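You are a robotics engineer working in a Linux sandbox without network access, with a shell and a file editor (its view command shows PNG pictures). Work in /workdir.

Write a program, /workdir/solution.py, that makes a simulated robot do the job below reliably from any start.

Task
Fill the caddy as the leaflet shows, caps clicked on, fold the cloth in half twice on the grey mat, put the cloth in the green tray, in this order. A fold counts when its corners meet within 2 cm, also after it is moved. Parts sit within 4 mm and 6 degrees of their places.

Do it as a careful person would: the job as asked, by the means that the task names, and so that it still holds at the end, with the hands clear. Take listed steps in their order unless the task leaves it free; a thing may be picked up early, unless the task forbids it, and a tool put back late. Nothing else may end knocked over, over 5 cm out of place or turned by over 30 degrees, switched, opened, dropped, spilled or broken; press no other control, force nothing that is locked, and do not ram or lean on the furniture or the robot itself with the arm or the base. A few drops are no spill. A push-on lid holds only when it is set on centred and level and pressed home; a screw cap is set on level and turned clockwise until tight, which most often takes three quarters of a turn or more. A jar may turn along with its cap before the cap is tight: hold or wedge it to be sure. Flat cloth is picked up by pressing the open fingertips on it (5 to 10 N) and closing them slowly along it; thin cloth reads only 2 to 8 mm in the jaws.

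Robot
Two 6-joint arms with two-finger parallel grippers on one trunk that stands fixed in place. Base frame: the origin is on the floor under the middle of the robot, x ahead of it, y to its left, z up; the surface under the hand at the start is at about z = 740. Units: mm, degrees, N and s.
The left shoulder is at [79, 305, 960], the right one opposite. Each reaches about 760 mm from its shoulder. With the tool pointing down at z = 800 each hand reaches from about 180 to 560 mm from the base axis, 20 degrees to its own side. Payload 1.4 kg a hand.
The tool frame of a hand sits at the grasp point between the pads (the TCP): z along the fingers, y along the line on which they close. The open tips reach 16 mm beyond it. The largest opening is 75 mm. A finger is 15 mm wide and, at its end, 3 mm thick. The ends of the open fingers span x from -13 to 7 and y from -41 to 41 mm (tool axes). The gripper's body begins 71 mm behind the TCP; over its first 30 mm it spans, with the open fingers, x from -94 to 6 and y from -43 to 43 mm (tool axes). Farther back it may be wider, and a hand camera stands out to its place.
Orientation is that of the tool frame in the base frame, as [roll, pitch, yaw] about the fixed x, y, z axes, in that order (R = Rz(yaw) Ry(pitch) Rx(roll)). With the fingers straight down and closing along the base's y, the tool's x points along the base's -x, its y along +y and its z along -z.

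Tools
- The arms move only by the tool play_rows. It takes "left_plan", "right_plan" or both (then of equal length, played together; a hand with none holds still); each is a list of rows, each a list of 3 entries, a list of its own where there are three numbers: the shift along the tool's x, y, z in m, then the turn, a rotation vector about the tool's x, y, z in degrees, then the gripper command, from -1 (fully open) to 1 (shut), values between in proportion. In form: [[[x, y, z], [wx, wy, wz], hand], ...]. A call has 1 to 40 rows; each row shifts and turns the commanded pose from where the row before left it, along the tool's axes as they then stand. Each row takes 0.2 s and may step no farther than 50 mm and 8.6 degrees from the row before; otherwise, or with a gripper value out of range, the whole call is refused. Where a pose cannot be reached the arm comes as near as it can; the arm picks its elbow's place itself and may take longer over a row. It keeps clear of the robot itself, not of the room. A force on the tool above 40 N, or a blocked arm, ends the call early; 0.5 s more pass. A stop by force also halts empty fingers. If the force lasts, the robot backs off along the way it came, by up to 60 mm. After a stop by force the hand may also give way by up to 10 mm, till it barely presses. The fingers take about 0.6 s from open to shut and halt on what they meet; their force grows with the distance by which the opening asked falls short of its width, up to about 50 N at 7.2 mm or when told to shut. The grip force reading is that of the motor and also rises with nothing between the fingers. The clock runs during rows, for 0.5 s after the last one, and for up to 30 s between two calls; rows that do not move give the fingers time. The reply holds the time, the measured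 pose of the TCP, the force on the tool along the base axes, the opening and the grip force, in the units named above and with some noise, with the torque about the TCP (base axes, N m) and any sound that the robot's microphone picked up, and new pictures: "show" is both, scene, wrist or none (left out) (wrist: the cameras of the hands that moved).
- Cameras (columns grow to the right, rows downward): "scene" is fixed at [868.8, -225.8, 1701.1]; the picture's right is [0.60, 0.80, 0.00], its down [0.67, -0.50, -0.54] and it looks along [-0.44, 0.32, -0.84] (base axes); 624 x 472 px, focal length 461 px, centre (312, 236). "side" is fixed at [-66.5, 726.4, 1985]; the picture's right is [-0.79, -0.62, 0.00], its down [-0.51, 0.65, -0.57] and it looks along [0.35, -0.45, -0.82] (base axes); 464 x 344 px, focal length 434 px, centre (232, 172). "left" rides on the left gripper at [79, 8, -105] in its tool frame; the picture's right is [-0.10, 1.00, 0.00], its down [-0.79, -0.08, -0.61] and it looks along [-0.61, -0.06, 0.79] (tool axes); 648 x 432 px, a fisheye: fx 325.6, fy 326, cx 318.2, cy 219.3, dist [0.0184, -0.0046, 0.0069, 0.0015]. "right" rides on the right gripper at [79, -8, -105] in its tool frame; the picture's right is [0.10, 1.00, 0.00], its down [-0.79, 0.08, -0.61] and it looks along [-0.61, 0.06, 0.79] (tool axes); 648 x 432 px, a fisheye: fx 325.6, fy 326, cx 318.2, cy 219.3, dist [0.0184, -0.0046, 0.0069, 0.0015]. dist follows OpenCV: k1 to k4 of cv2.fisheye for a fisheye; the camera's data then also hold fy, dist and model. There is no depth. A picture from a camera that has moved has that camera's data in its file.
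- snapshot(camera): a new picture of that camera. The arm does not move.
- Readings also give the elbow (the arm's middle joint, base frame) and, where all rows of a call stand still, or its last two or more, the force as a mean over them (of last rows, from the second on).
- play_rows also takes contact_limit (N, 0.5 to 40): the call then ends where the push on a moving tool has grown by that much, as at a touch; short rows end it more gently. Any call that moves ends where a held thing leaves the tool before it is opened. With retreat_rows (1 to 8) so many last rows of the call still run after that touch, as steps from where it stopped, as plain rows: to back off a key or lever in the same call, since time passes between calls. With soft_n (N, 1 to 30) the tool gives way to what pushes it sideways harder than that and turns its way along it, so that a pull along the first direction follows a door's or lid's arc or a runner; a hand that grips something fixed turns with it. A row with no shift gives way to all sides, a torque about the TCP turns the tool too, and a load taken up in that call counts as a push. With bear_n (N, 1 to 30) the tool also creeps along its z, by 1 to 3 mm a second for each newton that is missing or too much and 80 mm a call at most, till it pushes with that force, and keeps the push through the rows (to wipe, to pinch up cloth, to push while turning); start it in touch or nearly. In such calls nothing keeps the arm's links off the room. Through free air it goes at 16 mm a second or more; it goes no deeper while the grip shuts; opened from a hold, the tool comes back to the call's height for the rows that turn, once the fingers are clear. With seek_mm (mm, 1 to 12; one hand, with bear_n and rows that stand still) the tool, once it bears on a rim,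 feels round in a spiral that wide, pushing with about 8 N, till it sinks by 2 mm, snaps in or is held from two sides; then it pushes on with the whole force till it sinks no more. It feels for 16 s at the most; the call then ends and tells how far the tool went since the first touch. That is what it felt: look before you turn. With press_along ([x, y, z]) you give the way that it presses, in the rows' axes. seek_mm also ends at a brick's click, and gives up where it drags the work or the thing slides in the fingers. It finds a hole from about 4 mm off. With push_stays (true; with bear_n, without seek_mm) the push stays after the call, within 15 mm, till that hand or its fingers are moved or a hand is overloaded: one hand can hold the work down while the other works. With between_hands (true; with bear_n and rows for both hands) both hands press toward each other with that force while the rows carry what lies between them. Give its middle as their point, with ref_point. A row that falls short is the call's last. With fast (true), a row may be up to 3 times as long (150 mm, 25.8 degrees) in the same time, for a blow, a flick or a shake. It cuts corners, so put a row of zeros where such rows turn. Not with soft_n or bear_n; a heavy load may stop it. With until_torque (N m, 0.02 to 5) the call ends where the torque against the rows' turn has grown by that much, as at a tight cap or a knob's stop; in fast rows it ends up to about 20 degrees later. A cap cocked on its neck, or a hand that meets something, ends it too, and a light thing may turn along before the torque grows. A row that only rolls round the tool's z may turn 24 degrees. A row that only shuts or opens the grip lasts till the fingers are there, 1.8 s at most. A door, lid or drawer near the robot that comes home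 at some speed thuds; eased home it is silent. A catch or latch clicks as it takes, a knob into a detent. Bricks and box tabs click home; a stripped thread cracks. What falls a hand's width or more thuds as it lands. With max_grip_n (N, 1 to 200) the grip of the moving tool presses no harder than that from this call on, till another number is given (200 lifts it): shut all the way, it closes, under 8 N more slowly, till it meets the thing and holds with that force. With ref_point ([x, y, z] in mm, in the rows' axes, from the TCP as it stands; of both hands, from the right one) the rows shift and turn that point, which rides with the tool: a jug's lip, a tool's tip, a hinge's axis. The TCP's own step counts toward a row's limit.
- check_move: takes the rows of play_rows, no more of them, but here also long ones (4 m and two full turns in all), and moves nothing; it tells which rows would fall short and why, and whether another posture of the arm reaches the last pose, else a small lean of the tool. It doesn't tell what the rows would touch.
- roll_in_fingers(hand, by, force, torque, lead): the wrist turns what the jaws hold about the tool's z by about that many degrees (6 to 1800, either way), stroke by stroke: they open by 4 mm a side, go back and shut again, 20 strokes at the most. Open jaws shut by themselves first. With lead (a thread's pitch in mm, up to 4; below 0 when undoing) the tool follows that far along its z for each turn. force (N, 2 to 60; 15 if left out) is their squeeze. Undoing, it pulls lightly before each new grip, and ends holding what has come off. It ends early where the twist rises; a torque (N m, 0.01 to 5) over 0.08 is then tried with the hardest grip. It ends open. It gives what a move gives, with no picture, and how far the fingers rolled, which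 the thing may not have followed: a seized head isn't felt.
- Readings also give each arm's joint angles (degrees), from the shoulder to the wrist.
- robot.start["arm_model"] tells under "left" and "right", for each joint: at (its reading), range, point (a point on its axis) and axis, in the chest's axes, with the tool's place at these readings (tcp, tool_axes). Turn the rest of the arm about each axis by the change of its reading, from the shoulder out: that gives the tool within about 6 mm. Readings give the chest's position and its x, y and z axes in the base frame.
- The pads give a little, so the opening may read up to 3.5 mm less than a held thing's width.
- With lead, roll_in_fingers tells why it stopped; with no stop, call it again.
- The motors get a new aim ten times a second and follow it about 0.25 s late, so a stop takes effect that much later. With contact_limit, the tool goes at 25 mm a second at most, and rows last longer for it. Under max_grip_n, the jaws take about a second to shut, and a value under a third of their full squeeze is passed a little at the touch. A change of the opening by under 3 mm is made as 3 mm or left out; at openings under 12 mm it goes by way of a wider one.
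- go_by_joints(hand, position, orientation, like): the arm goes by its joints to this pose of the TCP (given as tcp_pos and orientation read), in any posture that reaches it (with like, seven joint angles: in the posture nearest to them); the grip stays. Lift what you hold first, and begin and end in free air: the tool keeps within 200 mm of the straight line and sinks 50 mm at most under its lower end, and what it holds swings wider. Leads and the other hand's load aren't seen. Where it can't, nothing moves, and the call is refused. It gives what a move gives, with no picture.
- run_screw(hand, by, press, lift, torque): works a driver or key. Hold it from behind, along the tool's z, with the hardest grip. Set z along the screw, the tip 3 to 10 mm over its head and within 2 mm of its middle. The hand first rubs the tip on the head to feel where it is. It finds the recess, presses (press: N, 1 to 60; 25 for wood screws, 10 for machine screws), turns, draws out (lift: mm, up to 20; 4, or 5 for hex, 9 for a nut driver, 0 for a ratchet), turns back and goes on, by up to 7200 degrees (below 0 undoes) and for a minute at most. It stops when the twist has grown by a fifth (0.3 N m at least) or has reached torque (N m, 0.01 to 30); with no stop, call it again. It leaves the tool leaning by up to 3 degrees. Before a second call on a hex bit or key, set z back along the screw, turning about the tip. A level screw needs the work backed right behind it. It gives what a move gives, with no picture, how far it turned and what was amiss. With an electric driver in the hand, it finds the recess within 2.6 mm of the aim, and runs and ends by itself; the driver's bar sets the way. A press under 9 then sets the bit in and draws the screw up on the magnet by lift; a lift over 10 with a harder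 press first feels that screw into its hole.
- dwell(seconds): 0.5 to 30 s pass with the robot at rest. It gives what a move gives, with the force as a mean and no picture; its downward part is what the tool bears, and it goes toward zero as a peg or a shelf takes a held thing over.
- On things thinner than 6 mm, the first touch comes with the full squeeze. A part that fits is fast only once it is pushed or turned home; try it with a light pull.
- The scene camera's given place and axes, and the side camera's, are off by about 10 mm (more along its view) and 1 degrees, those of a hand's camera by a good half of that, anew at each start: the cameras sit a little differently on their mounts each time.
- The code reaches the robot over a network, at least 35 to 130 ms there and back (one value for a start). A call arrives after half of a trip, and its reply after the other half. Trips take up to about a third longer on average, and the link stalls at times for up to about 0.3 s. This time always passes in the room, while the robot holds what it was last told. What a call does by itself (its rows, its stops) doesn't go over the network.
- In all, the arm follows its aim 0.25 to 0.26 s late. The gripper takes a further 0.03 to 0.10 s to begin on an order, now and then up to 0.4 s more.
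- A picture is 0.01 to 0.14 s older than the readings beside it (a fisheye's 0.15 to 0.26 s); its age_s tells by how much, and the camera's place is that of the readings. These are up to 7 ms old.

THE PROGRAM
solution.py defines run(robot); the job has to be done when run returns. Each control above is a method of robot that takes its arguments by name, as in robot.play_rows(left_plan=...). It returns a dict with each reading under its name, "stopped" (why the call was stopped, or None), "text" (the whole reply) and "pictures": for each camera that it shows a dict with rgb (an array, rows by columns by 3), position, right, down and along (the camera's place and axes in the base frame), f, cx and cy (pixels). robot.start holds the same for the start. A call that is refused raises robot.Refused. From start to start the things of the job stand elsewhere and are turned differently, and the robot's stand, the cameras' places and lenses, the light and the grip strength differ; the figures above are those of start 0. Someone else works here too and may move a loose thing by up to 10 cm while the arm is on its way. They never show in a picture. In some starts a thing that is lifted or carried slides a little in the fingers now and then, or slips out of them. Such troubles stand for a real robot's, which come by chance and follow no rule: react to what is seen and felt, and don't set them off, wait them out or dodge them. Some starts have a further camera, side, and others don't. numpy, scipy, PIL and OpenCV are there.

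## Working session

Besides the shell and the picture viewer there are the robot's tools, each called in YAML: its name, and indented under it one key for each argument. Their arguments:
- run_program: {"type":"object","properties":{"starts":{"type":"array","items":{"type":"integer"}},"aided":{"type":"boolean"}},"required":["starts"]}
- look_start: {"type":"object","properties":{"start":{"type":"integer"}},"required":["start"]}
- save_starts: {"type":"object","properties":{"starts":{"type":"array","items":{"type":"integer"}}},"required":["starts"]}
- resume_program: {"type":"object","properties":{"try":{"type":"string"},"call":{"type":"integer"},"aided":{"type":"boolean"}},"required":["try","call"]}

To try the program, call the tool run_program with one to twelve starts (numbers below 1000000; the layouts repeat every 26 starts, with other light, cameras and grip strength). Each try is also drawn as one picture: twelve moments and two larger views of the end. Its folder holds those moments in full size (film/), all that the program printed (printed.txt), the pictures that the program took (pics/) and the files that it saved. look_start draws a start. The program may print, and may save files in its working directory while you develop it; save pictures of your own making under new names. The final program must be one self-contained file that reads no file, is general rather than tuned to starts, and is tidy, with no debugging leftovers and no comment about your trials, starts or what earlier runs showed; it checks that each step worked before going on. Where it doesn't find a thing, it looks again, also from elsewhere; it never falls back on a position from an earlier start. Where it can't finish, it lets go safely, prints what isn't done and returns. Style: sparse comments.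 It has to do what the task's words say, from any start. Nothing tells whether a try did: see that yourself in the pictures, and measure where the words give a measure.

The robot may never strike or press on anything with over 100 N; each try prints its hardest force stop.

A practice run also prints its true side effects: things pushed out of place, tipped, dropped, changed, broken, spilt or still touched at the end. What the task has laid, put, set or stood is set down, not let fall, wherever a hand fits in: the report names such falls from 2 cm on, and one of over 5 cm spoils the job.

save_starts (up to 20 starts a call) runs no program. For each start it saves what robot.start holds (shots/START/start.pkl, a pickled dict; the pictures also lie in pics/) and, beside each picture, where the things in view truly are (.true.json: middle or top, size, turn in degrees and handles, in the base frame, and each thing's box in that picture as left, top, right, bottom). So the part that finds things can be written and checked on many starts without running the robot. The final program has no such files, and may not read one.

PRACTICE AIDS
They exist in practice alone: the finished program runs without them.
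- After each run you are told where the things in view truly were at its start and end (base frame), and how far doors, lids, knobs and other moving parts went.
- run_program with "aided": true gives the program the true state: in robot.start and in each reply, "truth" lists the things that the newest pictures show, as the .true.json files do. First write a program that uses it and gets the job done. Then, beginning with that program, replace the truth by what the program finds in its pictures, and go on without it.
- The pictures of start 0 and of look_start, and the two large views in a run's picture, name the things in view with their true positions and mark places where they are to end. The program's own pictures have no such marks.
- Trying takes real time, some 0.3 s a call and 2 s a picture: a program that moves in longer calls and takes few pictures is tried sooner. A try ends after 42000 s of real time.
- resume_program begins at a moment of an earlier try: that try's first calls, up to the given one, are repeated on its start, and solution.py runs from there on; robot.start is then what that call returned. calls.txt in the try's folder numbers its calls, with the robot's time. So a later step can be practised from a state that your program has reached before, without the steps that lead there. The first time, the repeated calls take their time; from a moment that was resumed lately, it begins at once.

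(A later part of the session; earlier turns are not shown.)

```bash
cd /workdir && for d in runs/02[12]_start3; do cut -c1-170 $d/out.txt | grep -v "restored\|^lift\|^up\|checkp" | tr '\n' ' ' | sed 's/==/\n==/g'; done; python3 show.py 8 .85 220,90,410,250 'runs/02[12]_start3/v_*lift*.png'
```

```text
VARIANT 0 [{}, {'h': 32}, {'force': 18, 'bias': 2}, {'h': 40, 'out': -3, 'anchor': 0}] 
== {} left top-bottom [ 5.8 -9.1  2. ] left pinch z 742.9 slid 7.7 opening 0.0 lost    z [745. 743.] 0.0 
== {} right top-bottom [ 4.1 -5.9  4. ] right pinch z 742.0 slid 9.6 opening 1.7    z [785. 743.] 1.7 
== {'h': 32} left top-bottom [13.9 12.1  0. ] left pinch z 743.0 slid 7.0 opening 2.0    z [794. 743.] 2.0 
== {'h': 32} right top-bottom [8.7 7.4 6. ] right pinch z 742.1 slid 10.7 opening 2.0    z [794. 743.] 2.0 
== {'force': 18, 'bias': 2} left top-bottom [ 3.4 13.9  3. ] left pinch z 741.4 slid 6.5 opening 2.5    z [795. 784.] 2.5 
== {'force': 18, 'bias': 2} right top-bottom [31.9 35.1  3. ] halt 0.0 right pinch z 739.4 slid 6.3 opening 0.0    z [746. 743.] 0.0 
== {'h': 40, 'out': -3, 'anchor': 0} left top-bottom [-16.5  -5.7   1. ] halt 26.6 left pinch z 742.9 slid 2.8 opening 2.2    z [776. 748.] 2.2 
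== {'h': 40, 'out': -3, 'anchor': 0} right top-bottom [43.1 51.5  3. ] halt 28.6 right pinch z 741.7 slid 2.8 opening 0.0    z [747. 743.] 0.0 VARIANT 1 [{'h': 40, 'out': -4, 'anchor': 0, 'bias': 0, 'cv': 18}, {'h': 34, 'anchor': 2}, {'pitch': 10, 'h': 30}, {'rows': 4, 'h': 30}] 
== {'h': 40, 'out': -4, 'anchor': 0, 'bias': 0, 'cv': 18} left top-bottom [ 5.8 -9.1  2. ] halt 10.9 left pinch z 743.4 slid 6.0 opening 2.0    z [777. 743.] 2.0 
== {'h': 40, 'out': -4, 'anchor': 0, 'bias': 0, 'cv': 18} right top-bottom [ 5. -5.  4.] right pinch z 742.5 slid 1.7 opening 0.0    z [745. 743.] 0.0 
== {'h': 34, 'anchor': 2} left top-bottom [9.9 7.1 2. ] left pinch z 742.9 slid 23.2 opening 1.7    z [778. 743.] 1.7 
== {'h': 34, 'anchor': 2} right top-bottom [-2. -7.  4.] right pinch z 741.8 slid 14.6 opening 1.7    z [800. 752.] 1.7 
== {'pitch': 10, 'h': 30} left top-bottom [17.2 25.6  1. ] left pinch z 742.8 slid 8.4 opening 2.2    z [762. 743.] 2.0 
== {'pitch': 10, 'h': 30} right top-bottom [-3.  2.  4.] right pinch z 741.9 slid 10.4 opening 2.2    z [789. 790.] 2.5 
== {'rows': 4, 'h': 30} left top-bottom [12.6 38.5  0. ] halt 1.7 left pinch z 742.9 slid 13.5 opening 1.7    z [769. 743.] 1.7 
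== {'rows': 4, 'h': 30} right top-bottom [-0.7 13.   3. ] right pinch z 741.7 slid 10.5 opening 2.5    z [815. 796.] 2.5 
```

View /workdir/tmp/a.png

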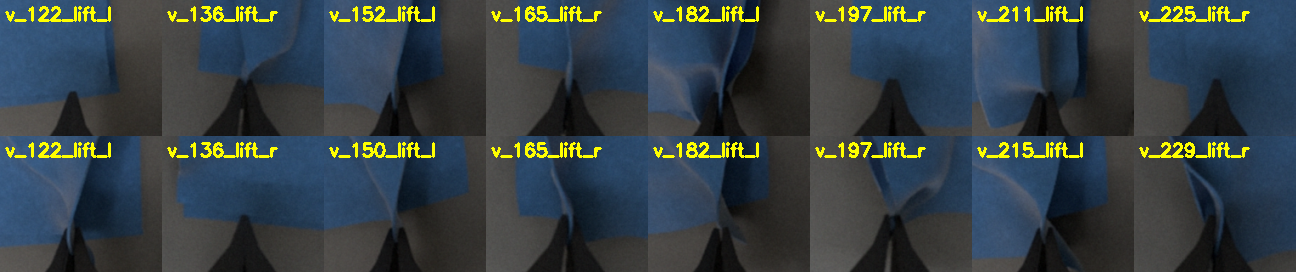

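```bash
cd /workdir && ls && wc -l src/*.py dev/*.py
```

```text
build.py
cal5.py
camlib.py
ctl.py
ctl2.py
ctl3.py
dev
exp1.py
exp2.py
exp3.py
fit1.py
fit2.py
layouts.py
lib.py
mock.py
mont.py
off.py
ortho.py
pics
runs
sfm.py
shots
show.py
solution.py
src
start0
t1.py
t10.py
t11.py
t12.py
t13.py
t14.py
t2.py
t3.py
t4.py
t5.py
t6.py
t7.py
t8.py
t9.py
tmp
  115 src/a_kin.py
  101 src/b_shapes.py
  121 src/c_arm.py
  178 src/d_view.py
  155 src/e_calib.py
  215 src/f_things.py
  133 src/g_motion.py
   87 src/h_survey.py
   68 dev/cl.py
   25 dev/cl1.py
   26 dev/cl2.py
   36 dev/cl3.py
   30 dev/cl4.py
   23 dev/cl5.py
   16 dev/cl6.py
   40 dev/ctl1.py
   23 dev/probe.py
   52 dev/rec.py
    5 dev/surv.py
   44 dev/survey1.py
 1493 total
```

```bash
cd /workdir && cat src/a_kin.py src/b_shapes.py src/c_arm.py
```

```text
from functools import cached_property
from itertools import combinations

import cv2
import numpy as np
from scipy import ndimage, sparse
from scipy.spatial.transform import Rotation

UP = np.array([0., 0., 1.])
SHOULDER = {'left': np.array([60., 300., 960.]), 'right': np.array([60., -300., 960.])}
FLANGE_TO_TOOL = np.array([[0., 0., 1.], [0., 1., 0.], [-1., 0., 0.]])
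TCP_IN_FLANGE = np.array([166.3, 0., -44.])
Q_LOW = np.array([-148., -88., 2., -88., -88., -118.])
Q_HIGH = np.array([148., 118., 175., 88., 88., 118.])


def unit(v):
    v = np.asarray(v, float)
    return v / np.maximum(np.linalg.norm(v, axis=-1, keepdims=True), 1e-12)


def norm(v):
    return np.linalg.norm(v, axis=-1)


def wrap(a, period=360.):
    return (a + period / 2) % period - period / 2


def heading(deg):
    return np.array([np.cos(np.radians(deg)), np.sin(np.radians(deg)), 0.])


def bearing(v):
    return float(np.degrees(np.arctan2(v[1], v[0])))


def rot(axis, deg):
    a = np.radians(deg)
    i, j = (axis + 1) % 3, (axis + 2) % 3
    R = np.zeros(np.shape(a) + (3, 3))
    R[..., axis, axis] = 1
    R[..., i, i] = R[..., j, j] = np.cos(a)
    R[..., j, i] = np.sin(a)
    R[..., i, j] = -np.sin(a)
    return R


def turn(v):
    return Rotation.from_rotvec(v, degrees=True).as_matrix()


def turn_of(R):
    return Rotation.from_matrix(R).as_rotvec(degrees=True)


def aim(azimuth, pitch=0., lean=0.):
    """Tool axes: fingers down, swung forward by pitch and sideways by lean, facing azimuth."""
    return rot(2, azimuth) @ rot(0, lean) @ rot(1, -pitch) @ np.diag([-1., 1., -1.])


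def chain(side, q):
    """Origins and axes of the six links, and the tool's pose."""
    q = np.asarray(q, float)
    R1 = rot(2, q[..., 0])
    R2 = R1 @ rot(1, q[..., 1])
    R3 = R2 @ rot(1, q[..., 2] - 90)
    R4 = R3 @ rot(1, q[..., 3])
    R5 = R4 @ rot(2, q[..., 4])
    R6 = R5 @ rot(0, q[..., 5])
    p2 = SHOULDER[side] + 20 * R1[..., 0]
    p3 = p2 + 264 * R2[..., 2]
    p4 = p3 + R3 @ np.array([245., 0., 60.])
    p5 = p4 + 74 * R4[..., 0]
    origins = [SHOULDER[side] + 0 * p2, p2, p3, p4, p5, p5]
    return origins, [R1, R2, R3, R4, R5, R6], p5 + R6 @ TCP_IN_FLANGE, R6 @ FLANGE_TO_TOOL


def forward(side, q):
    return chain(side, q)[2:]


def inverse(side, p, R):
    """Joint angles for a tool pose; NaN where the arm is too short."""
    R6 = R @ FLANGE_TO_TOOL.T
    w = p - R6 @ TCP_IN_FLANGE - SHOULDER[side]
    q1 = np.degrees(np.arctan2(w[..., 1], w[..., 0]))
    M = rot(2, -q1) @ R6
    q5 = np.degrees(np.arcsin(np.clip(M[..., 1, 0], -1, 1)))
    s = np.arctan2(-M[..., 2, 0], M[..., 0, 0])
    q6 = np.degrees(np.arctan2(-M[..., 1, 2], M[..., 1, 1]))
    r = np.hypot(w[..., 0], w[..., 1]) - 20 - 74 * np.cos(s)
    z = w[..., 2] + 74 * np.sin(s)
    d, fore = np.hypot(r, z), np.hypot(245, 60)
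    with np.errstate(invalid='ignore'):
        q2 = np.degrees(np.arctan2(r, z) - np.arccos((264 ** 2 + d * d - fore ** 2) / (2 * 264 * d)))
        q3 = 180 - np.degrees(np.arccos((264 ** 2 + fore ** 2 - d * d) / (2 * 264 * fore)) - np.arctan2(60, 245))
    return np.stack([q1, q2, q3, wrap(np.degrees(s) + 90 - q2 - q3), q5, q6], -1)


def slack(q):
    """Degrees left to the nearest joint limit (the stretched elbow counts as one)."""
    room = np.minimum(q - Q_LOW - [0, 0, 20, 0, 0, 0], Q_HIGH - q).min(-1)
    return np.where(np.isnan(room), -99., room)


def joints_of(reply, side):
    a = reply[side + '_joint angles']
    s = -1 if side == 'left' else 1
    return np.array([s * a[0], a[1], a[3], a[4], -s * (a[5] - 90), s * a[6]])


def pose_of(reply, side):
    R = Rotation.from_euler('xyz', reply[side + '_orientation'], degrees=True).as_matrix()
    return np.array(reply[side + '_tcp_pos'], float), R
TABLE = 740.
MAT, MAT_HALF = 742., 190.
MOUNT = {'left': (np.array([79.08, 8.75, -105.33]), rot(2, 95.58) @ rot(0, -37.76)),
         'right': (np.array([79.07, -6.61, -105.26]), rot(2, 84.4) @ rot(0, -37.74))}
FINGER = np.array([[7, 16], [-5.5, 16], [-62, -38], [-88, -49], [-88, -70], [7, -70.]])


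class Pose:
    """A rigid placement, or an array of them."""

    def __init__(self, p=(0., 0., 0.), R=np.eye(3)):
        self.p, self.R = np.array(p, float), np.array(R, float)

    def __mul__(self, other):
        return Pose(self.p + (self.R @ other.p[..., None])[..., 0], self.R @ other.R)

    def __getitem__(self, index):
        shape = np.broadcast_shapes(self.p.shape[:-1], self.R.shape[:-2])
        return Pose(np.broadcast_to(self.p, shape + (3,))[index], np.broadcast_to(self.R, shape + (3, 3))[index])

    def inv(self):
        back = np.swapaxes(self.R, -1, -2)
        return Pose(-(back @ self.p[..., None])[..., 0], back)

    def carry(self, points):
        return points @ np.swapaxes(self.R, -1, -2) + self.p[..., None, :]

    def shifted(self, v):
        return Pose(self.p + v, self.R)

    def toward(self, other, t):
        t = np.asarray(t, float)[..., None]
        return Pose(self.p + t * (other.p - self.p), self.R @ turn(t * turn_of(self.R.T @ other.R)))


def flat(x, y, z, yaw=0.):
    return Pose([x, y, z], rot(2, yaw))


class Solid:
    """A box, or a cylinder about z, given by its half sizes."""

    def __init__(self, pose, half, round_=False):
        self.pose, self.half, self.round = pose, np.array(half, float), round_

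    def at(self, pose):
        return Solid(pose * self.pose, self.half, self.round)

    def distance(self, points):
        d = np.abs((points - self.pose.p) @ self.pose.R)
        if self.round:
            a, b = np.hypot(d[..., 0], d[..., 1]) - self.half[0], d[..., 2] - self.half[2]
            return np.hypot(np.maximum(a, 0), np.maximum(b, 0)) + np.minimum(np.maximum(a, b), 0)
        d -= self.half
        return norm(np.maximum(d, 0)) + np.minimum(d.max(-1), 0)


def box(x0, x1, y0, y1, z0, z1):
    low, high = np.array([x0, y0, z0], float), np.array([x1, y1, z1], float)
    return Solid(Pose((low + high) / 2), (high - low) / 2)


def rod(z0, z1, radius):
    return Solid(Pose([0, 0, (z0 + z1) / 2]), [radius, radius, (z1 - z0) / 2], True)


def gap(solids, balls, cap=30.):
    """Least distance, up to cap, from balls (..., n, 4: centre and radius) to solids."""
    points = balls.reshape(-1, 4)
    least = np.full(len(points), cap)
    for solid in solids:
        reach = np.abs(solid.pose.R) @ solid.half + cap
        near = np.nonzero((np.abs(points[:, :3] - solid.pose.p) < reach + points[:, 3:]).all(1))[0]
        least[near] = np.minimum(least[near], solid.distance(points[near, :3]) - points[near, 3])
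    return least.reshape(balls.shape[:-1]).min(-1)


def along(corners, step, closed=True):
    """Points at most step apart along a polygon."""
    corners = np.asarray(corners, float)
    ends = np.roll(corners, -1, 0) if closed else corners[1:]
    return np.concatenate([np.linspace(a, b, int(norm(b - a) / step) + 1, endpoint=False) for a, b in zip(corners, ends)])


def finger_points(opening, sign, step):
    rim = along(FINGER, step)
    plate = np.r_[rim, [[0, 0], [-8, -12], [-8, -30], [-25, -30], [-8, -50], [-35, -50], [-60, -55]]]
    thick = np.interp(plate[:, 1], [-57, -5, 16], [27, 6, 2.8])
    return np.concatenate([np.c_[plate[:, 0], sign * (opening / 2 + t), plate[:, 1]] for t in (0 * thick, thick)])


def hand_balls(side, opening):
    fingers = np.concatenate([finger_points(opening, sign, 9) for sign in (-1, 1)])
    body = [[x, y, -86, 17] for x in (-80, -56, -32, -8) for y in (-30, 0, 30)]
    camera = [[*(MOUNT[side][0] - [x, 0, 0]), r] for x, r in ((0, 18), (25, 10), (45, 10), (65, 10))]
    return np.r_[np.c_[fingers, np.zeros(len(fingers))], body, camera, [[-44, 0, -125, 44]]]


def carry_balls(pose, balls):
    centres = pose.carry(balls[:, :3])
    return np.concatenate([centres, np.broadcast_to(balls[:, 3:], centres.shape[:-1] + (1,))], -1)
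FLEX = np.array([0., .035, .065, .13, .35, 0.])
BACKLASH = .11
STICTION = np.array([.24, .25, .2, .15, .15, .15])
STIFFNESS = np.radians([80e3, 80e3, 80e3, 10e3, 10e3, 10e3])
LINK_MASS = [0., 1.47, .98, .47, .4, .8]
OPEN = 75.


class Stuck(Exception):
    """A step that did not work."""


class Halted(Stuck):
    """A move that ended early."""


def joint_axes(frames):
    return [frame[..., k] for frame, k in zip(frames, (2, 1, 1, 1, 2, 0))]


def droop(side, q):
    """Degrees by which the links hang off their motors under their own weight."""
    origins, frames, _, _ = chain(side, q)
    centres = [origins[0], (origins[1] + origins[2]) / 2, (origins[2] + origins[3]) / 2 + 20 * frames[2][..., 2],
               (origins[3] + origins[4]) / 2, origins[4] + 20 * frames[4][..., 0], origins[4] + frames[5] @ [80., 0., -10.]]
    torque = np.stack([sum(np.sum(np.cross(centres[k] - origins[j], -.00981 * LINK_MASS[k] * UP) * axis, -1)
                           for k in range(j, 6)) for j, axis in enumerate(joint_axes(frames))], -1)
    return FLEX * torque + BACKLASH * np.tanh(torque / .05)


class Arm:
    """One arm. Its joint angles are those of the motors; its poses are true ones, as far as it is calibrated."""

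    def __init__(self, side, reply):
        self.side = side
        self.offsets = np.zeros(6)
        self.mount = Pose(*MOUNT[side])
        self.base = Pose()
        self.lens = Lens(reply['pictures'][side])
        self.lead = np.zeros(6)
        self.grip = -1.
        self.held = self.hold = None
        self.read(reply)
        self.order = self.q.copy()

    def read(self, reply):
        self.q = inverse(self.side, *pose_of(reply, self.side))
        if not np.all(np.abs(self.q - joints_of(reply, self.side)) < 3):
            self.q = joints_of(reply, self.side)
        self.q[0] -= BACKLASH * self.lead[0]
        self.opening = reply[self.side + '_grip_width']
        self.force = np.array(reply.get(self.side + '_mean force', reply[self.side + '_ft_force']), float)

    def tool(self, q=None):
        q = self.q if q is None else q
        return self.base * Pose(*forward(self.side, q + self.offsets + droop(self.side, q)))

    def joints(self, tool):
        local = (self.base.inv() * tool)[...]
        q = inverse(self.side, local.p, local.R) - self.offsets
        return q - droop(self.side, q - droop(self.side, q))

    def balls(self, q, opening, load=None):
        """Balls that cover the arm from the elbow on, and what it holds."""
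        origins, frames, _, _ = chain(self.side, q + self.offsets)
        fore = [origins[2] + frames[2] @ [x, 0., z] for x, z in ((0, 0), (60, 55), (120, 60), (180, 60), (245, 60))]
        centres = self.base.carry(np.stack(fore + [origins[4], origins[4] + 35 * frames[4][..., 2]], -2))
        radii = np.broadcast_to(np.array([48., 38, 36, 36, 44, 44, 40])[:, None], centres.shape[:-1] + (1,))
        hand = hand_balls(self.side, opening)
        hand = hand if load is None else np.r_[hand, load]
        return np.concatenate([carry_balls(self.tool(q), hand), np.concatenate([centres, radii], -1)], -2)

    def load(self):
        return carry_balls(self.hold, self.held.shape.balls) if self.held else None

    def solids(self):
        """The arm as an obstacle for the other one."""
        balls = self.balls(self.q, self.opening)
        fingers = self.tool().carry(np.array([[-30., 0, -45], [0, 0, -15], self.mount.p]))
        balls = np.r_[balls[-8:], np.c_[fingers, [70, 50, 25]], [[*(balls[-7, :3] + SHOULDER[self.side]) / 2, 70]]]
        return [rod(-r, r, r).at(Pose(centre)) for *centre, r in balls]

    def levers(self, point, q=None):
        """Millimetres that a point of the tool moves for a degree of each joint."""
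        q = self.q if q is None else q
        return ((self.tool(q + .01 * np.eye(6)) * Pose(point)).p - (self.tool(q) * Pose(point)).p).T / .01

    def line(self, goal, step=25., start=None):
        start = start or self.tool()
        n = int(max(norm(goal.p - start.p) / step, norm(turn_of(start.R.T @ goal.R)) / 5)) + 1
        return self.joints(start.toward(goal, np.arange(1, n + 1) / n))

    def sweep(self, vias, step=30.):
        """A path through joint space, in steps that rows can take."""
        path, start = [], self.q
        for via in vias:
            poses = self.tool(np.linspace(start, via, 25))
            shift = norm(np.diff(poses.p, axis=0)).max()
            swing = norm(turn_of(np.swapaxes(poses.R[:-1], 1, 2) @ poses.R[1:])).max()
            ticks = np.linspace(0, 1, int(24 * max(shift / step, swing / 6)) + 2)
            path += list(start + np.outer(np.r_[ticks[1] / 2, ticks[1:-1], 1 - ticks[1] / 3, 1], via - start))
            start = via

    def orders(self, path):
        """Motor orders for a path: each joint is led by as much as friction keeps it back."""
        orders, last = [], self.q
        for q in path:
            moved = np.abs(q - last) > .02
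            self.lead = np.where(moved, np.sign(q - last), self.lead)
            last = np.where(moved, q, last)
            orders.append(last + STICTION * self.lead)
        return np.array(orders)

    def steps(self, orders):
        poses = Pose(*forward(self.side, np.r_[[self.order], orders]))
        steps = poses[:-1].inv() * poses[1:]
        return steps.p, turn_of(steps.R)

    def rows(self, orders, grips):
        return [[(p / 1000).tolist(), w.tolist(), float(g)] for p, w, g in zip(*self.steps(orders), grips)]
```

```bash
cd /workdir && cat src/d_view.py src/e_calib.py
```

```text
class Lens:
    """A hand's fisheye camera."""

    def __init__(self, picture):
        self.K = np.array([picture['f'], picture['fy'], picture['cx'], picture['cy']], float)
        self.dist = np.r_[np.array(picture['dist'], float)[::-1], 1.]
        self.size = picture['rgb'].shape[:2]
        self.cast = np.ones(3, np.float32)

    def pixels(self, X):
        r = np.maximum(np.hypot(X[..., 0], X[..., 1]), 1e-9)
        angle = np.minimum(np.arctan2(r, X[..., 2]), 1.6)
        return self.K[2:] + self.K[:2] * X[..., :2] * (angle * np.polyval(self.dist, angle ** 2) / r)[..., None]

    def rays(self, uv):
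        xy = (uv - self.K[2:]) / self.K[:2]
        angle = bent = np.maximum(norm(xy), 1e-9)
        for _ in range(6):
            angle = bent / np.polyval(self.dist, angle ** 2)
        return np.concatenate([xy * (np.sin(angle) / bent)[..., None], np.cos(angle)[..., None]], -1)


def sample(image, uv):
    flat_ = uv.reshape(-1, 2).astype(np.float32)
    padded = np.r_[flat_, np.zeros((-len(flat_) % 512 + 512, 2), np.float32)].reshape(-1, 512, 2)
    values = cv2.remap(image, padded, None, cv2.INTER_LINEAR)
    return values.reshape((-1,) + image.shape[2:])[:len(flat_)].reshape(uv.shape[:-1] + image.shape[2:])


class View:
    """A picture from a hand's camera, with the arm's state when it was taken."""

    def __init__(self, arm, rgb):
        self.arm, self.lens, self.rgb = arm, arm.lens, rgb
        self.q, self.opening = arm.q.copy(), arm.opening
        self.update()

    def update(self):
        self.tool = self.arm.tool(self.q)
        self.pose = self.tool * self.arm.mount

    def pixels(self, points):
        return self.lens.pixels((points - self.pose.p) @ self.pose.R)

    def ground(self, uv, z):
        ray = self.lens.rays(np.asarray(uv, float)) @ self.pose.R.T
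        return self.pose.p + ray * ((z - self.pose.p[2]) / np.minimum(ray[..., 2:], -1e-3))

    @cached_property
    def clear(self):
        """The pixels that the hand leaves free."""
        covered = np.zeros(self.lens.size, np.uint8)
        body = np.concatenate([along([[x, -60, -68], [x, 60, -68]], 10) for x in (10, -94)])
        for part in [finger_points(self.opening, sign, 4) for sign in (-1, 1)] + [body]:
            uv = self.lens.pixels(self.arm.mount.inv().carry(part))
            cv2.fillConvexPoly(covered, cv2.convexHull(np.round(uv).astype(np.int32)), 1)
        v, u = np.indices(covered.shape)
        covered[(np.hypot(u - self.lens.K[2], v - self.lens.K[3]) > 350) | (v > 395)] = 1
        return 1 - cv2.dilate(covered, np.ones((9, 9), np.uint8), borderValue=1)

    def sees(self, points):
        return sample(self.clear, self.pixels(points)) > 0

    def white(self):
        """The colour of the brightest part of the table in view."""
        grid = np.stack(np.meshgrid(np.arange(0, self.lens.size[1], 4), np.arange(0, self.lens.size[0], 4)), -1)
        spots = self.ground(grid, TABLE)
        values = self.rgb[::4, ::4][(self.clear[::4, ::4] > 0) & (norm(spots - self.pose.p) < 900)].astype(np.float32)
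        if len(values) < 100:
            return 180 * self.lens.cast
        level = (values / self.lens.cast).min(1)
        return np.median(values[level >= np.percentile(level, 85)], 0)

    @cached_property
    def colour(self):
        """The picture scaled so that the table is about 1, 1, 1."""
        level = np.clip((self.white() / self.lens.cast).max(), 110, 255)
        return (self.rgb / (self.lens.cast * level)).astype(np.float32)

    @cached_property
    def dullness(self):
        """Low on all that is dark or coloured."""
        return cv2.GaussianBlur(self.colour ** 1.5, (0, 0), .6).min(2)

    def edges(self, outline, reach):
        """Looks for each point of an outline (point, tangent, way to the brighter side) across the edge."""
        points = outline[:, 0]
        uv = self.pixels(points)
        tangent = unit(self.pixels(points + .1 * outline[:, 1]) - uv)
        normal = tangent[:, ::-1] * [1, -1]
        normal *= np.sign(np.sum(normal * (self.pixels(points + .1 * outline[:, 2]) - uv), 1))[:, None]
        steps = np.arange(-reach - 1.5, reach + 1.6, .5)
        lines = uv[:, None] + steps[:, None] * normal[:, None]
        profile = sum(sample(self.dullness, lines + k * tangent[:, None]) for k in (-1, 0, 1)) / 3
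        free = sample(self.clear, lines)
        slope = (profile[:, 4:] - profile[:, :-4]) * free[:, 4:] * free[:, :-4]
        rows = np.arange(len(uv))
        peaks = (slope[:, 1:-1] >= slope[:, 2:]) & (slope[:, 1:-1] > slope[:, :-2])
        best = 1 + (peaks * slope[:, 1:-1] / (1 + (steps[3:-3] / reach) ** 2)).argmax(1)
        before, top, after = (slope[rows, best + k] for k in (-1, 0, 1))
        offset = steps[best + 2] + .5 * np.clip((after - before) / np.maximum(4 * top - 2 * before - 2 * after, 1e-6), -.5, .5)
        return uv + offset[:, None] * normal, normal, top * peaks[rows, best - 1] / (profile[rows, best + 4] + .3)


def rim(corners, step, bright=1.):
    """Outline of a level, anticlockwise polygon; brighter outside, or inside."""
    corners = np.asarray(corners, float)
    parts = []
    for a, b in zip(corners, np.roll(corners, -1, 0)):
        n = max(int(norm(b - a) / step), 1)
        points = a + (b - a) * ((np.arange(n) + .5) / n)[:, None]
        parts.append(np.stack(np.broadcast_arrays(points, unit(b - a), bright * np.cross(unit(b - a), UP)), 1))
    return np.concatenate(parts)


def rectangle(x0, x1, y0, y1, z):
    return np.array([[x0, y0, z], [x1, y0, z], [x1, y1, z], [x0, y1, z]], float)


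def circle(x, y, z, radius, n=24):
    return [x, y, z] + radius * rot(2, np.arange(n) * 360 / n)[..., 0]


def placed(outline, pose):
    return outline @ pose.R.T + np.array([pose.p, [0, 0, 0], [0, 0, 0]])


class Map:
    """A grid over the table, for pictures as from straight above."""

    def __init__(self, x0, x1, y0, y1, step):
        self.step, self.corner = step, np.array([x0, y0], float)
        self.xy = np.stack(np.meshgrid(np.arange(x0, x1, step), np.arange(y0, y1, step), indexing='ij'), -1).astype(float)

    def spots(self, z):
        return np.dstack([self.xy, np.full(self.xy.shape[:2], z)])

    def layers(self, views, z):
        """Each view's colours at that height; NaN where it sees nothing."""
        layers = []
        for view in views:
            uv = view.pixels(self.spots(z))
            layers.append(np.where(sample(view.clear, uv)[..., None] > 0, sample(view.colour, uv), np.nan))
        return np.array(layers)

    def search(self, terms, yaws):
        """Best place and yaw of a pattern: terms pair an evidence map with a weight function of x and y."""
        best = np.full(self.xy.shape[:2], -np.inf, np.float32), np.zeros(self.xy.shape[:2])
        for yaw in yaws:
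            score = 0
            for evidence, radius, weight in terms:
                ticks = np.arange(-int(radius / self.step), int(radius / self.step) + 1) * self.step
                x, y = np.moveaxis(np.stack(np.meshgrid(ticks, ticks, indexing='ij'), -1) @ rot(2, yaw)[:2, :2], -1, 0)
                score = score + cv2.filter2D(np.float32(evidence), -1, np.float32(weight(x, y)), borderType=cv2.BORDER_CONSTANT)
            best[1][score > best[0]] = yaw
            np.maximum(best[0], score, out=best[0])
        return best

    def peaks(self, scores, yaws, count, apart):
        scores, found = scores.copy(), []
        for _ in range(count):
            i = np.unravel_index(scores.argmax(), scores.shape)
            found.append((float(scores[i]), *self.xy[i], yaws[i]))
            scores[norm(self.xy - self.xy[i]) < apart] = -np.inf
        return found


def share(region):
    return region / max(region.sum(), 1)


def consensus(values, quantile=.5, least=1):
    """A quantile over the views that see each spot; 0 where too few do."""
    count = np.sum(~np.isnan(values), 0)
    index = np.maximum(count - 1, 0) * quantile
    ordered = np.sort(values, 0)
    middle = sum(np.take_along_axis(ordered, f(index).astype(int)[None], 0)[0] for f in (np.floor, np.ceil)) / 2
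    return np.where(count >= least, middle, 0)
def match_features(views):
    """Points seen in three or more views: for each sighting its view, pixel, point and blur."""
    sift = cv2.SIFT_create(1500, contrastThreshold=.015, enable_precise_upscale=True)
    spots, sizes, looks = [], [], []
    for view in views:
        keys, look = sift.detectAndCompute(cv2.cvtColor(view.rgb, cv2.COLOR_RGB2GRAY), cv2.erode(view.clear, np.ones((9, 9))))
        spots.append(np.array([k.pt for k in keys]))
        sizes.append([k.size for k in keys])
        looks.append(np.sqrt(look / look.sum(1, keepdims=True)))
    rays = [view.lens.rays(uv) for view, uv in zip(views, spots)]
    first = np.cumsum([0] + [len(uv) for uv in spots])
    links = []
    for i, j in combinations(range(len(views)), 2):
        normals = unit(np.cross(views[i].pose.p - views[j].pose.p, rays[i] @ views[i].pose.R.T))
        likeness = (looks[i] @ looks[j].T) * (np.abs(normals @ views[j].pose.R @ rays[j].T) < .1)
        a, b = np.arange(len(likeness)), likeness.argmax(1)
        best, mutual = likeness[a, b], likeness.argmax(0)[b] == a
        likeness[a, b] = 0
        good = mutual & (1 - best < .55 * (1 - likeness.max(1)))
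        a, b = a[good], b[good]
        if len(a) >= 15:
            _, agree = cv2.findEssentialMat(rays[i][a, :2] / rays[i][a, 2:], rays[j][b, :2] / rays[j][b, 2:], np.eye(3), cv2.RANSAC, .99, .003)
            if agree is not None and agree.sum() >= 12:
                links.append(np.c_[a + first[i], b + first[j]][agree.ravel() > 0])
    if not links:
        raise Stuck('the pictures have nothing in common')
    links = np.concatenate(links)
    _, point = sparse.csgraph.connected_components(sparse.coo_matrix((np.ones(len(links)), links.T), shape=(first[-1],) * 2), False)
    keep = np.bincount(point)[point] >= 3
    shot = np.repeat(np.arange(len(views)), np.diff(first))
    return shot[keep], np.concatenate(spots)[keep], np.unique(point[keep], return_inverse=True)[1], .25 + .04 * np.concatenate(sizes)[keep]


def block_rows(blocks, columns, width):
    n, height, k = blocks.shape
    rows = np.repeat(np.arange(n * height), k)
    return sparse.csr_matrix((blocks.ravel(), (rows, np.repeat(columns, height, 0).ravel())), shape=(n * height, width))


def find_mat(views):
    grid = Map(120, 950, -650, 500, 6)
    size = lambda x, y: np.maximum(np.abs(x), np.abs(y)) - MAT_HALF
    pattern = lambda x, y: share(np.abs(size(x, y) - 9) < 9) - share(np.abs(size(x, y) + 9) < 9) - share(size(x, y) < 0)
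    found = []
    for z in MAT + np.arange(-36, 37, 9):
        white = consensus(np.clip((grid.layers(views, z).min(-1) - .72) * 8, -1, 1), least=2)
        found.append((*grid.peaks(*grid.search([(white, 300, pattern)], np.arange(-45, 45, 1.5)), 1, 1)[0], z))
    score, x, y, yaw, z = max(found)
    if score < 1.5:
        raise Stuck('the grey mat was not found')
    return flat(x, y, z, yaw)


class Calibration:
    """Bundle adjustment of an arm's joint offsets, camera and stand, from features and the edges of the mat."""

    def __init__(self, arm, views):
        self.arm, self.views, self.given = arm, views, arm.lens.K.copy()
        self.shot, self.uv, self.point, self.blur = match_features(views)
        self.angles = np.array([view.q for view in views])
        self.spread = np.r_[.01, [2.] * 5, [5.] * 3, [.5] * 3, [.5] * 4, [30.] * 3, [3.] * 3, [.05] * self.angles.size]
        self.x = np.zeros(len(self.spread))
        self.stand = Pose()
        self.gather = sparse.csr_matrix((np.ones(len(self.point)), (self.point, np.arange(len(self.point)))))
        eyes = self.cameras(self.x)[self.shot]
        ray = (eyes.R @ arm.lens.rays(self.uv)[..., None])[..., 0]
        across = np.eye(3) - ray[:, :, None] * ray[:, None, :]
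        self.points = np.linalg.solve(self.total(across) + 1e-6 * np.eye(3), self.total(across @ eyes.p[..., None]))[..., 0]

    def total(self, values):
        return (self.gather @ values.reshape(len(self.point), -1)).reshape((-1,) + values.shape[1:])

    def cameras(self, x):
        arm, foot = self.arm, SHOULDER[self.arm.side]
        arm.offsets, arm.lens.K = x[:6].copy(), self.given + x[12:16]
        arm.mount = Pose(MOUNT[arm.side][0] + x[6:9], turn(x[9:12]) @ MOUNT[arm.side][1])
        arm.base = self.stand * Pose(foot + x[16:19], turn(x[19:22])) * Pose(-foot)
        return arm.tool(self.angles + x[22:].reshape(-1, 6)) * arm.mount

    def slopes(self, eyes, shot, points):
        """Pixels of points, their slopes by the point and by the cameras, and the columns of the latter."""
        lens, eyes = self.arm.lens, eyes[shot]
        reach = points - eyes.p
        local = (reach[:, None] @ eyes.R)[:, 0]
        seen = lens.pixels(local)
        by_point = np.stack([(lens.pixels(local + 1e-3 * e) - seen) / 1e-3 for e in np.eye(3)], -1) @ eyes.inv().R
        by_lens = [((seen - lens.K[2:]) / lens.K[:2])[:, None] * np.eye(2), np.ones((len(seen), 1, 1)) * np.eye(2)]
        columns = np.c_[6 * shot[:, None] + np.arange(6), np.tile(self.angles.size + np.arange(4), (len(seen), 1))]
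        return seen, by_point, np.concatenate([-by_point, np.cross(by_point, reach[:, None])] + by_lens, -1), columns

    def mat_terms(self, eyes, mat, reach):
        found = []
        for shot, view in enumerate(self.views):
            outline = placed(rim(rectangle(-MAT_HALF, MAT_HALF, -MAT_HALF, MAT_HALF, 0), 8), mat)
            outline[np.sum((view.pose.p - outline[:, 0]) * outline[:, 2], 1) > 0, 0, 2] = TABLE
            uv, normal, strength = view.edges(outline, reach)
            inner, outer = (sample(view.colour, uv + k * normal) for k in (-3.5, 3.5))
            good = (strength > .05) & (np.ptp(inner, axis=1) < .25 * inner.max(1)) & (outer.min(1) > .55) & (inner.min(1) > .2)
            found.append((np.full(good.sum(), shot), outline[good, 0], uv[good], normal[good]))
        shot, points, uv, normal = map(np.concatenate, zip(*found))
        seen, _, by_eye, columns = self.slopes(eyes, shot, points)
        miss = np.sum((seen - uv) * normal, 1)
        weight = 1 / (1 + (miss / (.4 * reach)) ** 2) / .7
        self.mat_miss = miss
        return block_rows(weight[:, None, None] * (normal[:, None] @ by_eye), columns, self.angles.size + 4), weight * miss

    def step(self, leeway, mat=None, reach=2):
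        moved = [self.cameras(self.x + 1e-4 * e) for e in np.eye(len(self.x))]
        eyes = self.cameras(self.x)
        motion = np.array([np.c_[m.p - eyes.p, np.radians(turn_of(m.R @ eyes.inv().R))].ravel() for m in moved]).T / 1e-4
        motion = np.r_[motion, np.eye(len(self.x))[12:16]]
        seen, by_point, by_eye, columns = self.slopes(eyes, self.shot, self.points[self.point])
        self.miss = norm(seen - self.uv)
        weight = (1 / (1 + (self.miss / (leeway * self.blur)) ** 2) / self.blur)[:, None, None]
        A = block_rows(weight * by_eye, columns, len(motion))
        B = block_rows(weight * by_point, 3 * self.point[:, None] + np.arange(3), self.points.size)
        error = ((seen - self.uv) * weight[:, 0]).ravel()
        self.loose = np.linalg.inv(self.total(weight ** 2 * np.swapaxes(by_point, 1, 2) @ by_point) + 1e-4 * np.eye(3))
        V, W = sparse.bsr_matrix((self.loose, np.arange(len(self.points)), np.arange(len(self.points) + 1))), A.T @ B
        H, pull = A.T @ A - W @ V @ W.T, A.T @ error - W @ (V @ (B.T @ error))
        if mat:
            C, miss = self.mat_terms(eyes, mat, reach)
            H, pull = H + C.T @ C, pull + C.T @ miss
        self.H = motion.T @ H.toarray() @ motion + np.diag(self.spread ** -2)
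        change = -np.linalg.solve(self.H, motion.T @ pull + self.x / self.spread ** 2)
        self.x += change
        self.points -= (V @ (B.T @ error + W.T @ (motion @ change))).reshape(-1, 3)
        self.cameras(self.x)
        for view, q in zip(self.views, self.angles + self.x[22:].reshape(-1, 6)):
            view.q = q
            view.update()

    def solve(self, mat=None):
        """Calibrates the arm. The mat, where another arm has found it, ties both to one frame."""
        whites = np.array([view.white() for view in self.views])
        self.arm.lens.cast = np.median(whites / whites.mean(1, keepdims=True), 0).astype(np.float32)
        for leeway in (40, 20, 10, 6, 4, 3):
            self.step(leeway)
        own = find_mat(self.views)
        mat = mat or Pose([*own.p[:2], MAT], own.R)
        self.stand = mat * flat(0, 0, 0, 90 * round(bearing((mat.inv() * own).R[:, 0]) / 90)) * own.inv()
        self.points = self.stand.carry(self.points)
        self.step(3)
        for reach in (14, 10, 6, 4, 3, 2, 2):
            self.step(max(reach, 2), mat, reach)
        if np.median(self.miss) > 1 or np.sum(np.abs(self.mat_miss) < 1) < 20 * len(self.views):
            raise Stuck('the pictures do not fit together')
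        return mat

    def undo(self):
        self.stand = Pose()
        self.cameras(0 * self.x)

    def landmarks(self):
        return self.points[(np.trace(self.loose, axis1=1, axis2=2) < 4) & (self.total(1. * (self.miss < 1)) >= 3)]
```

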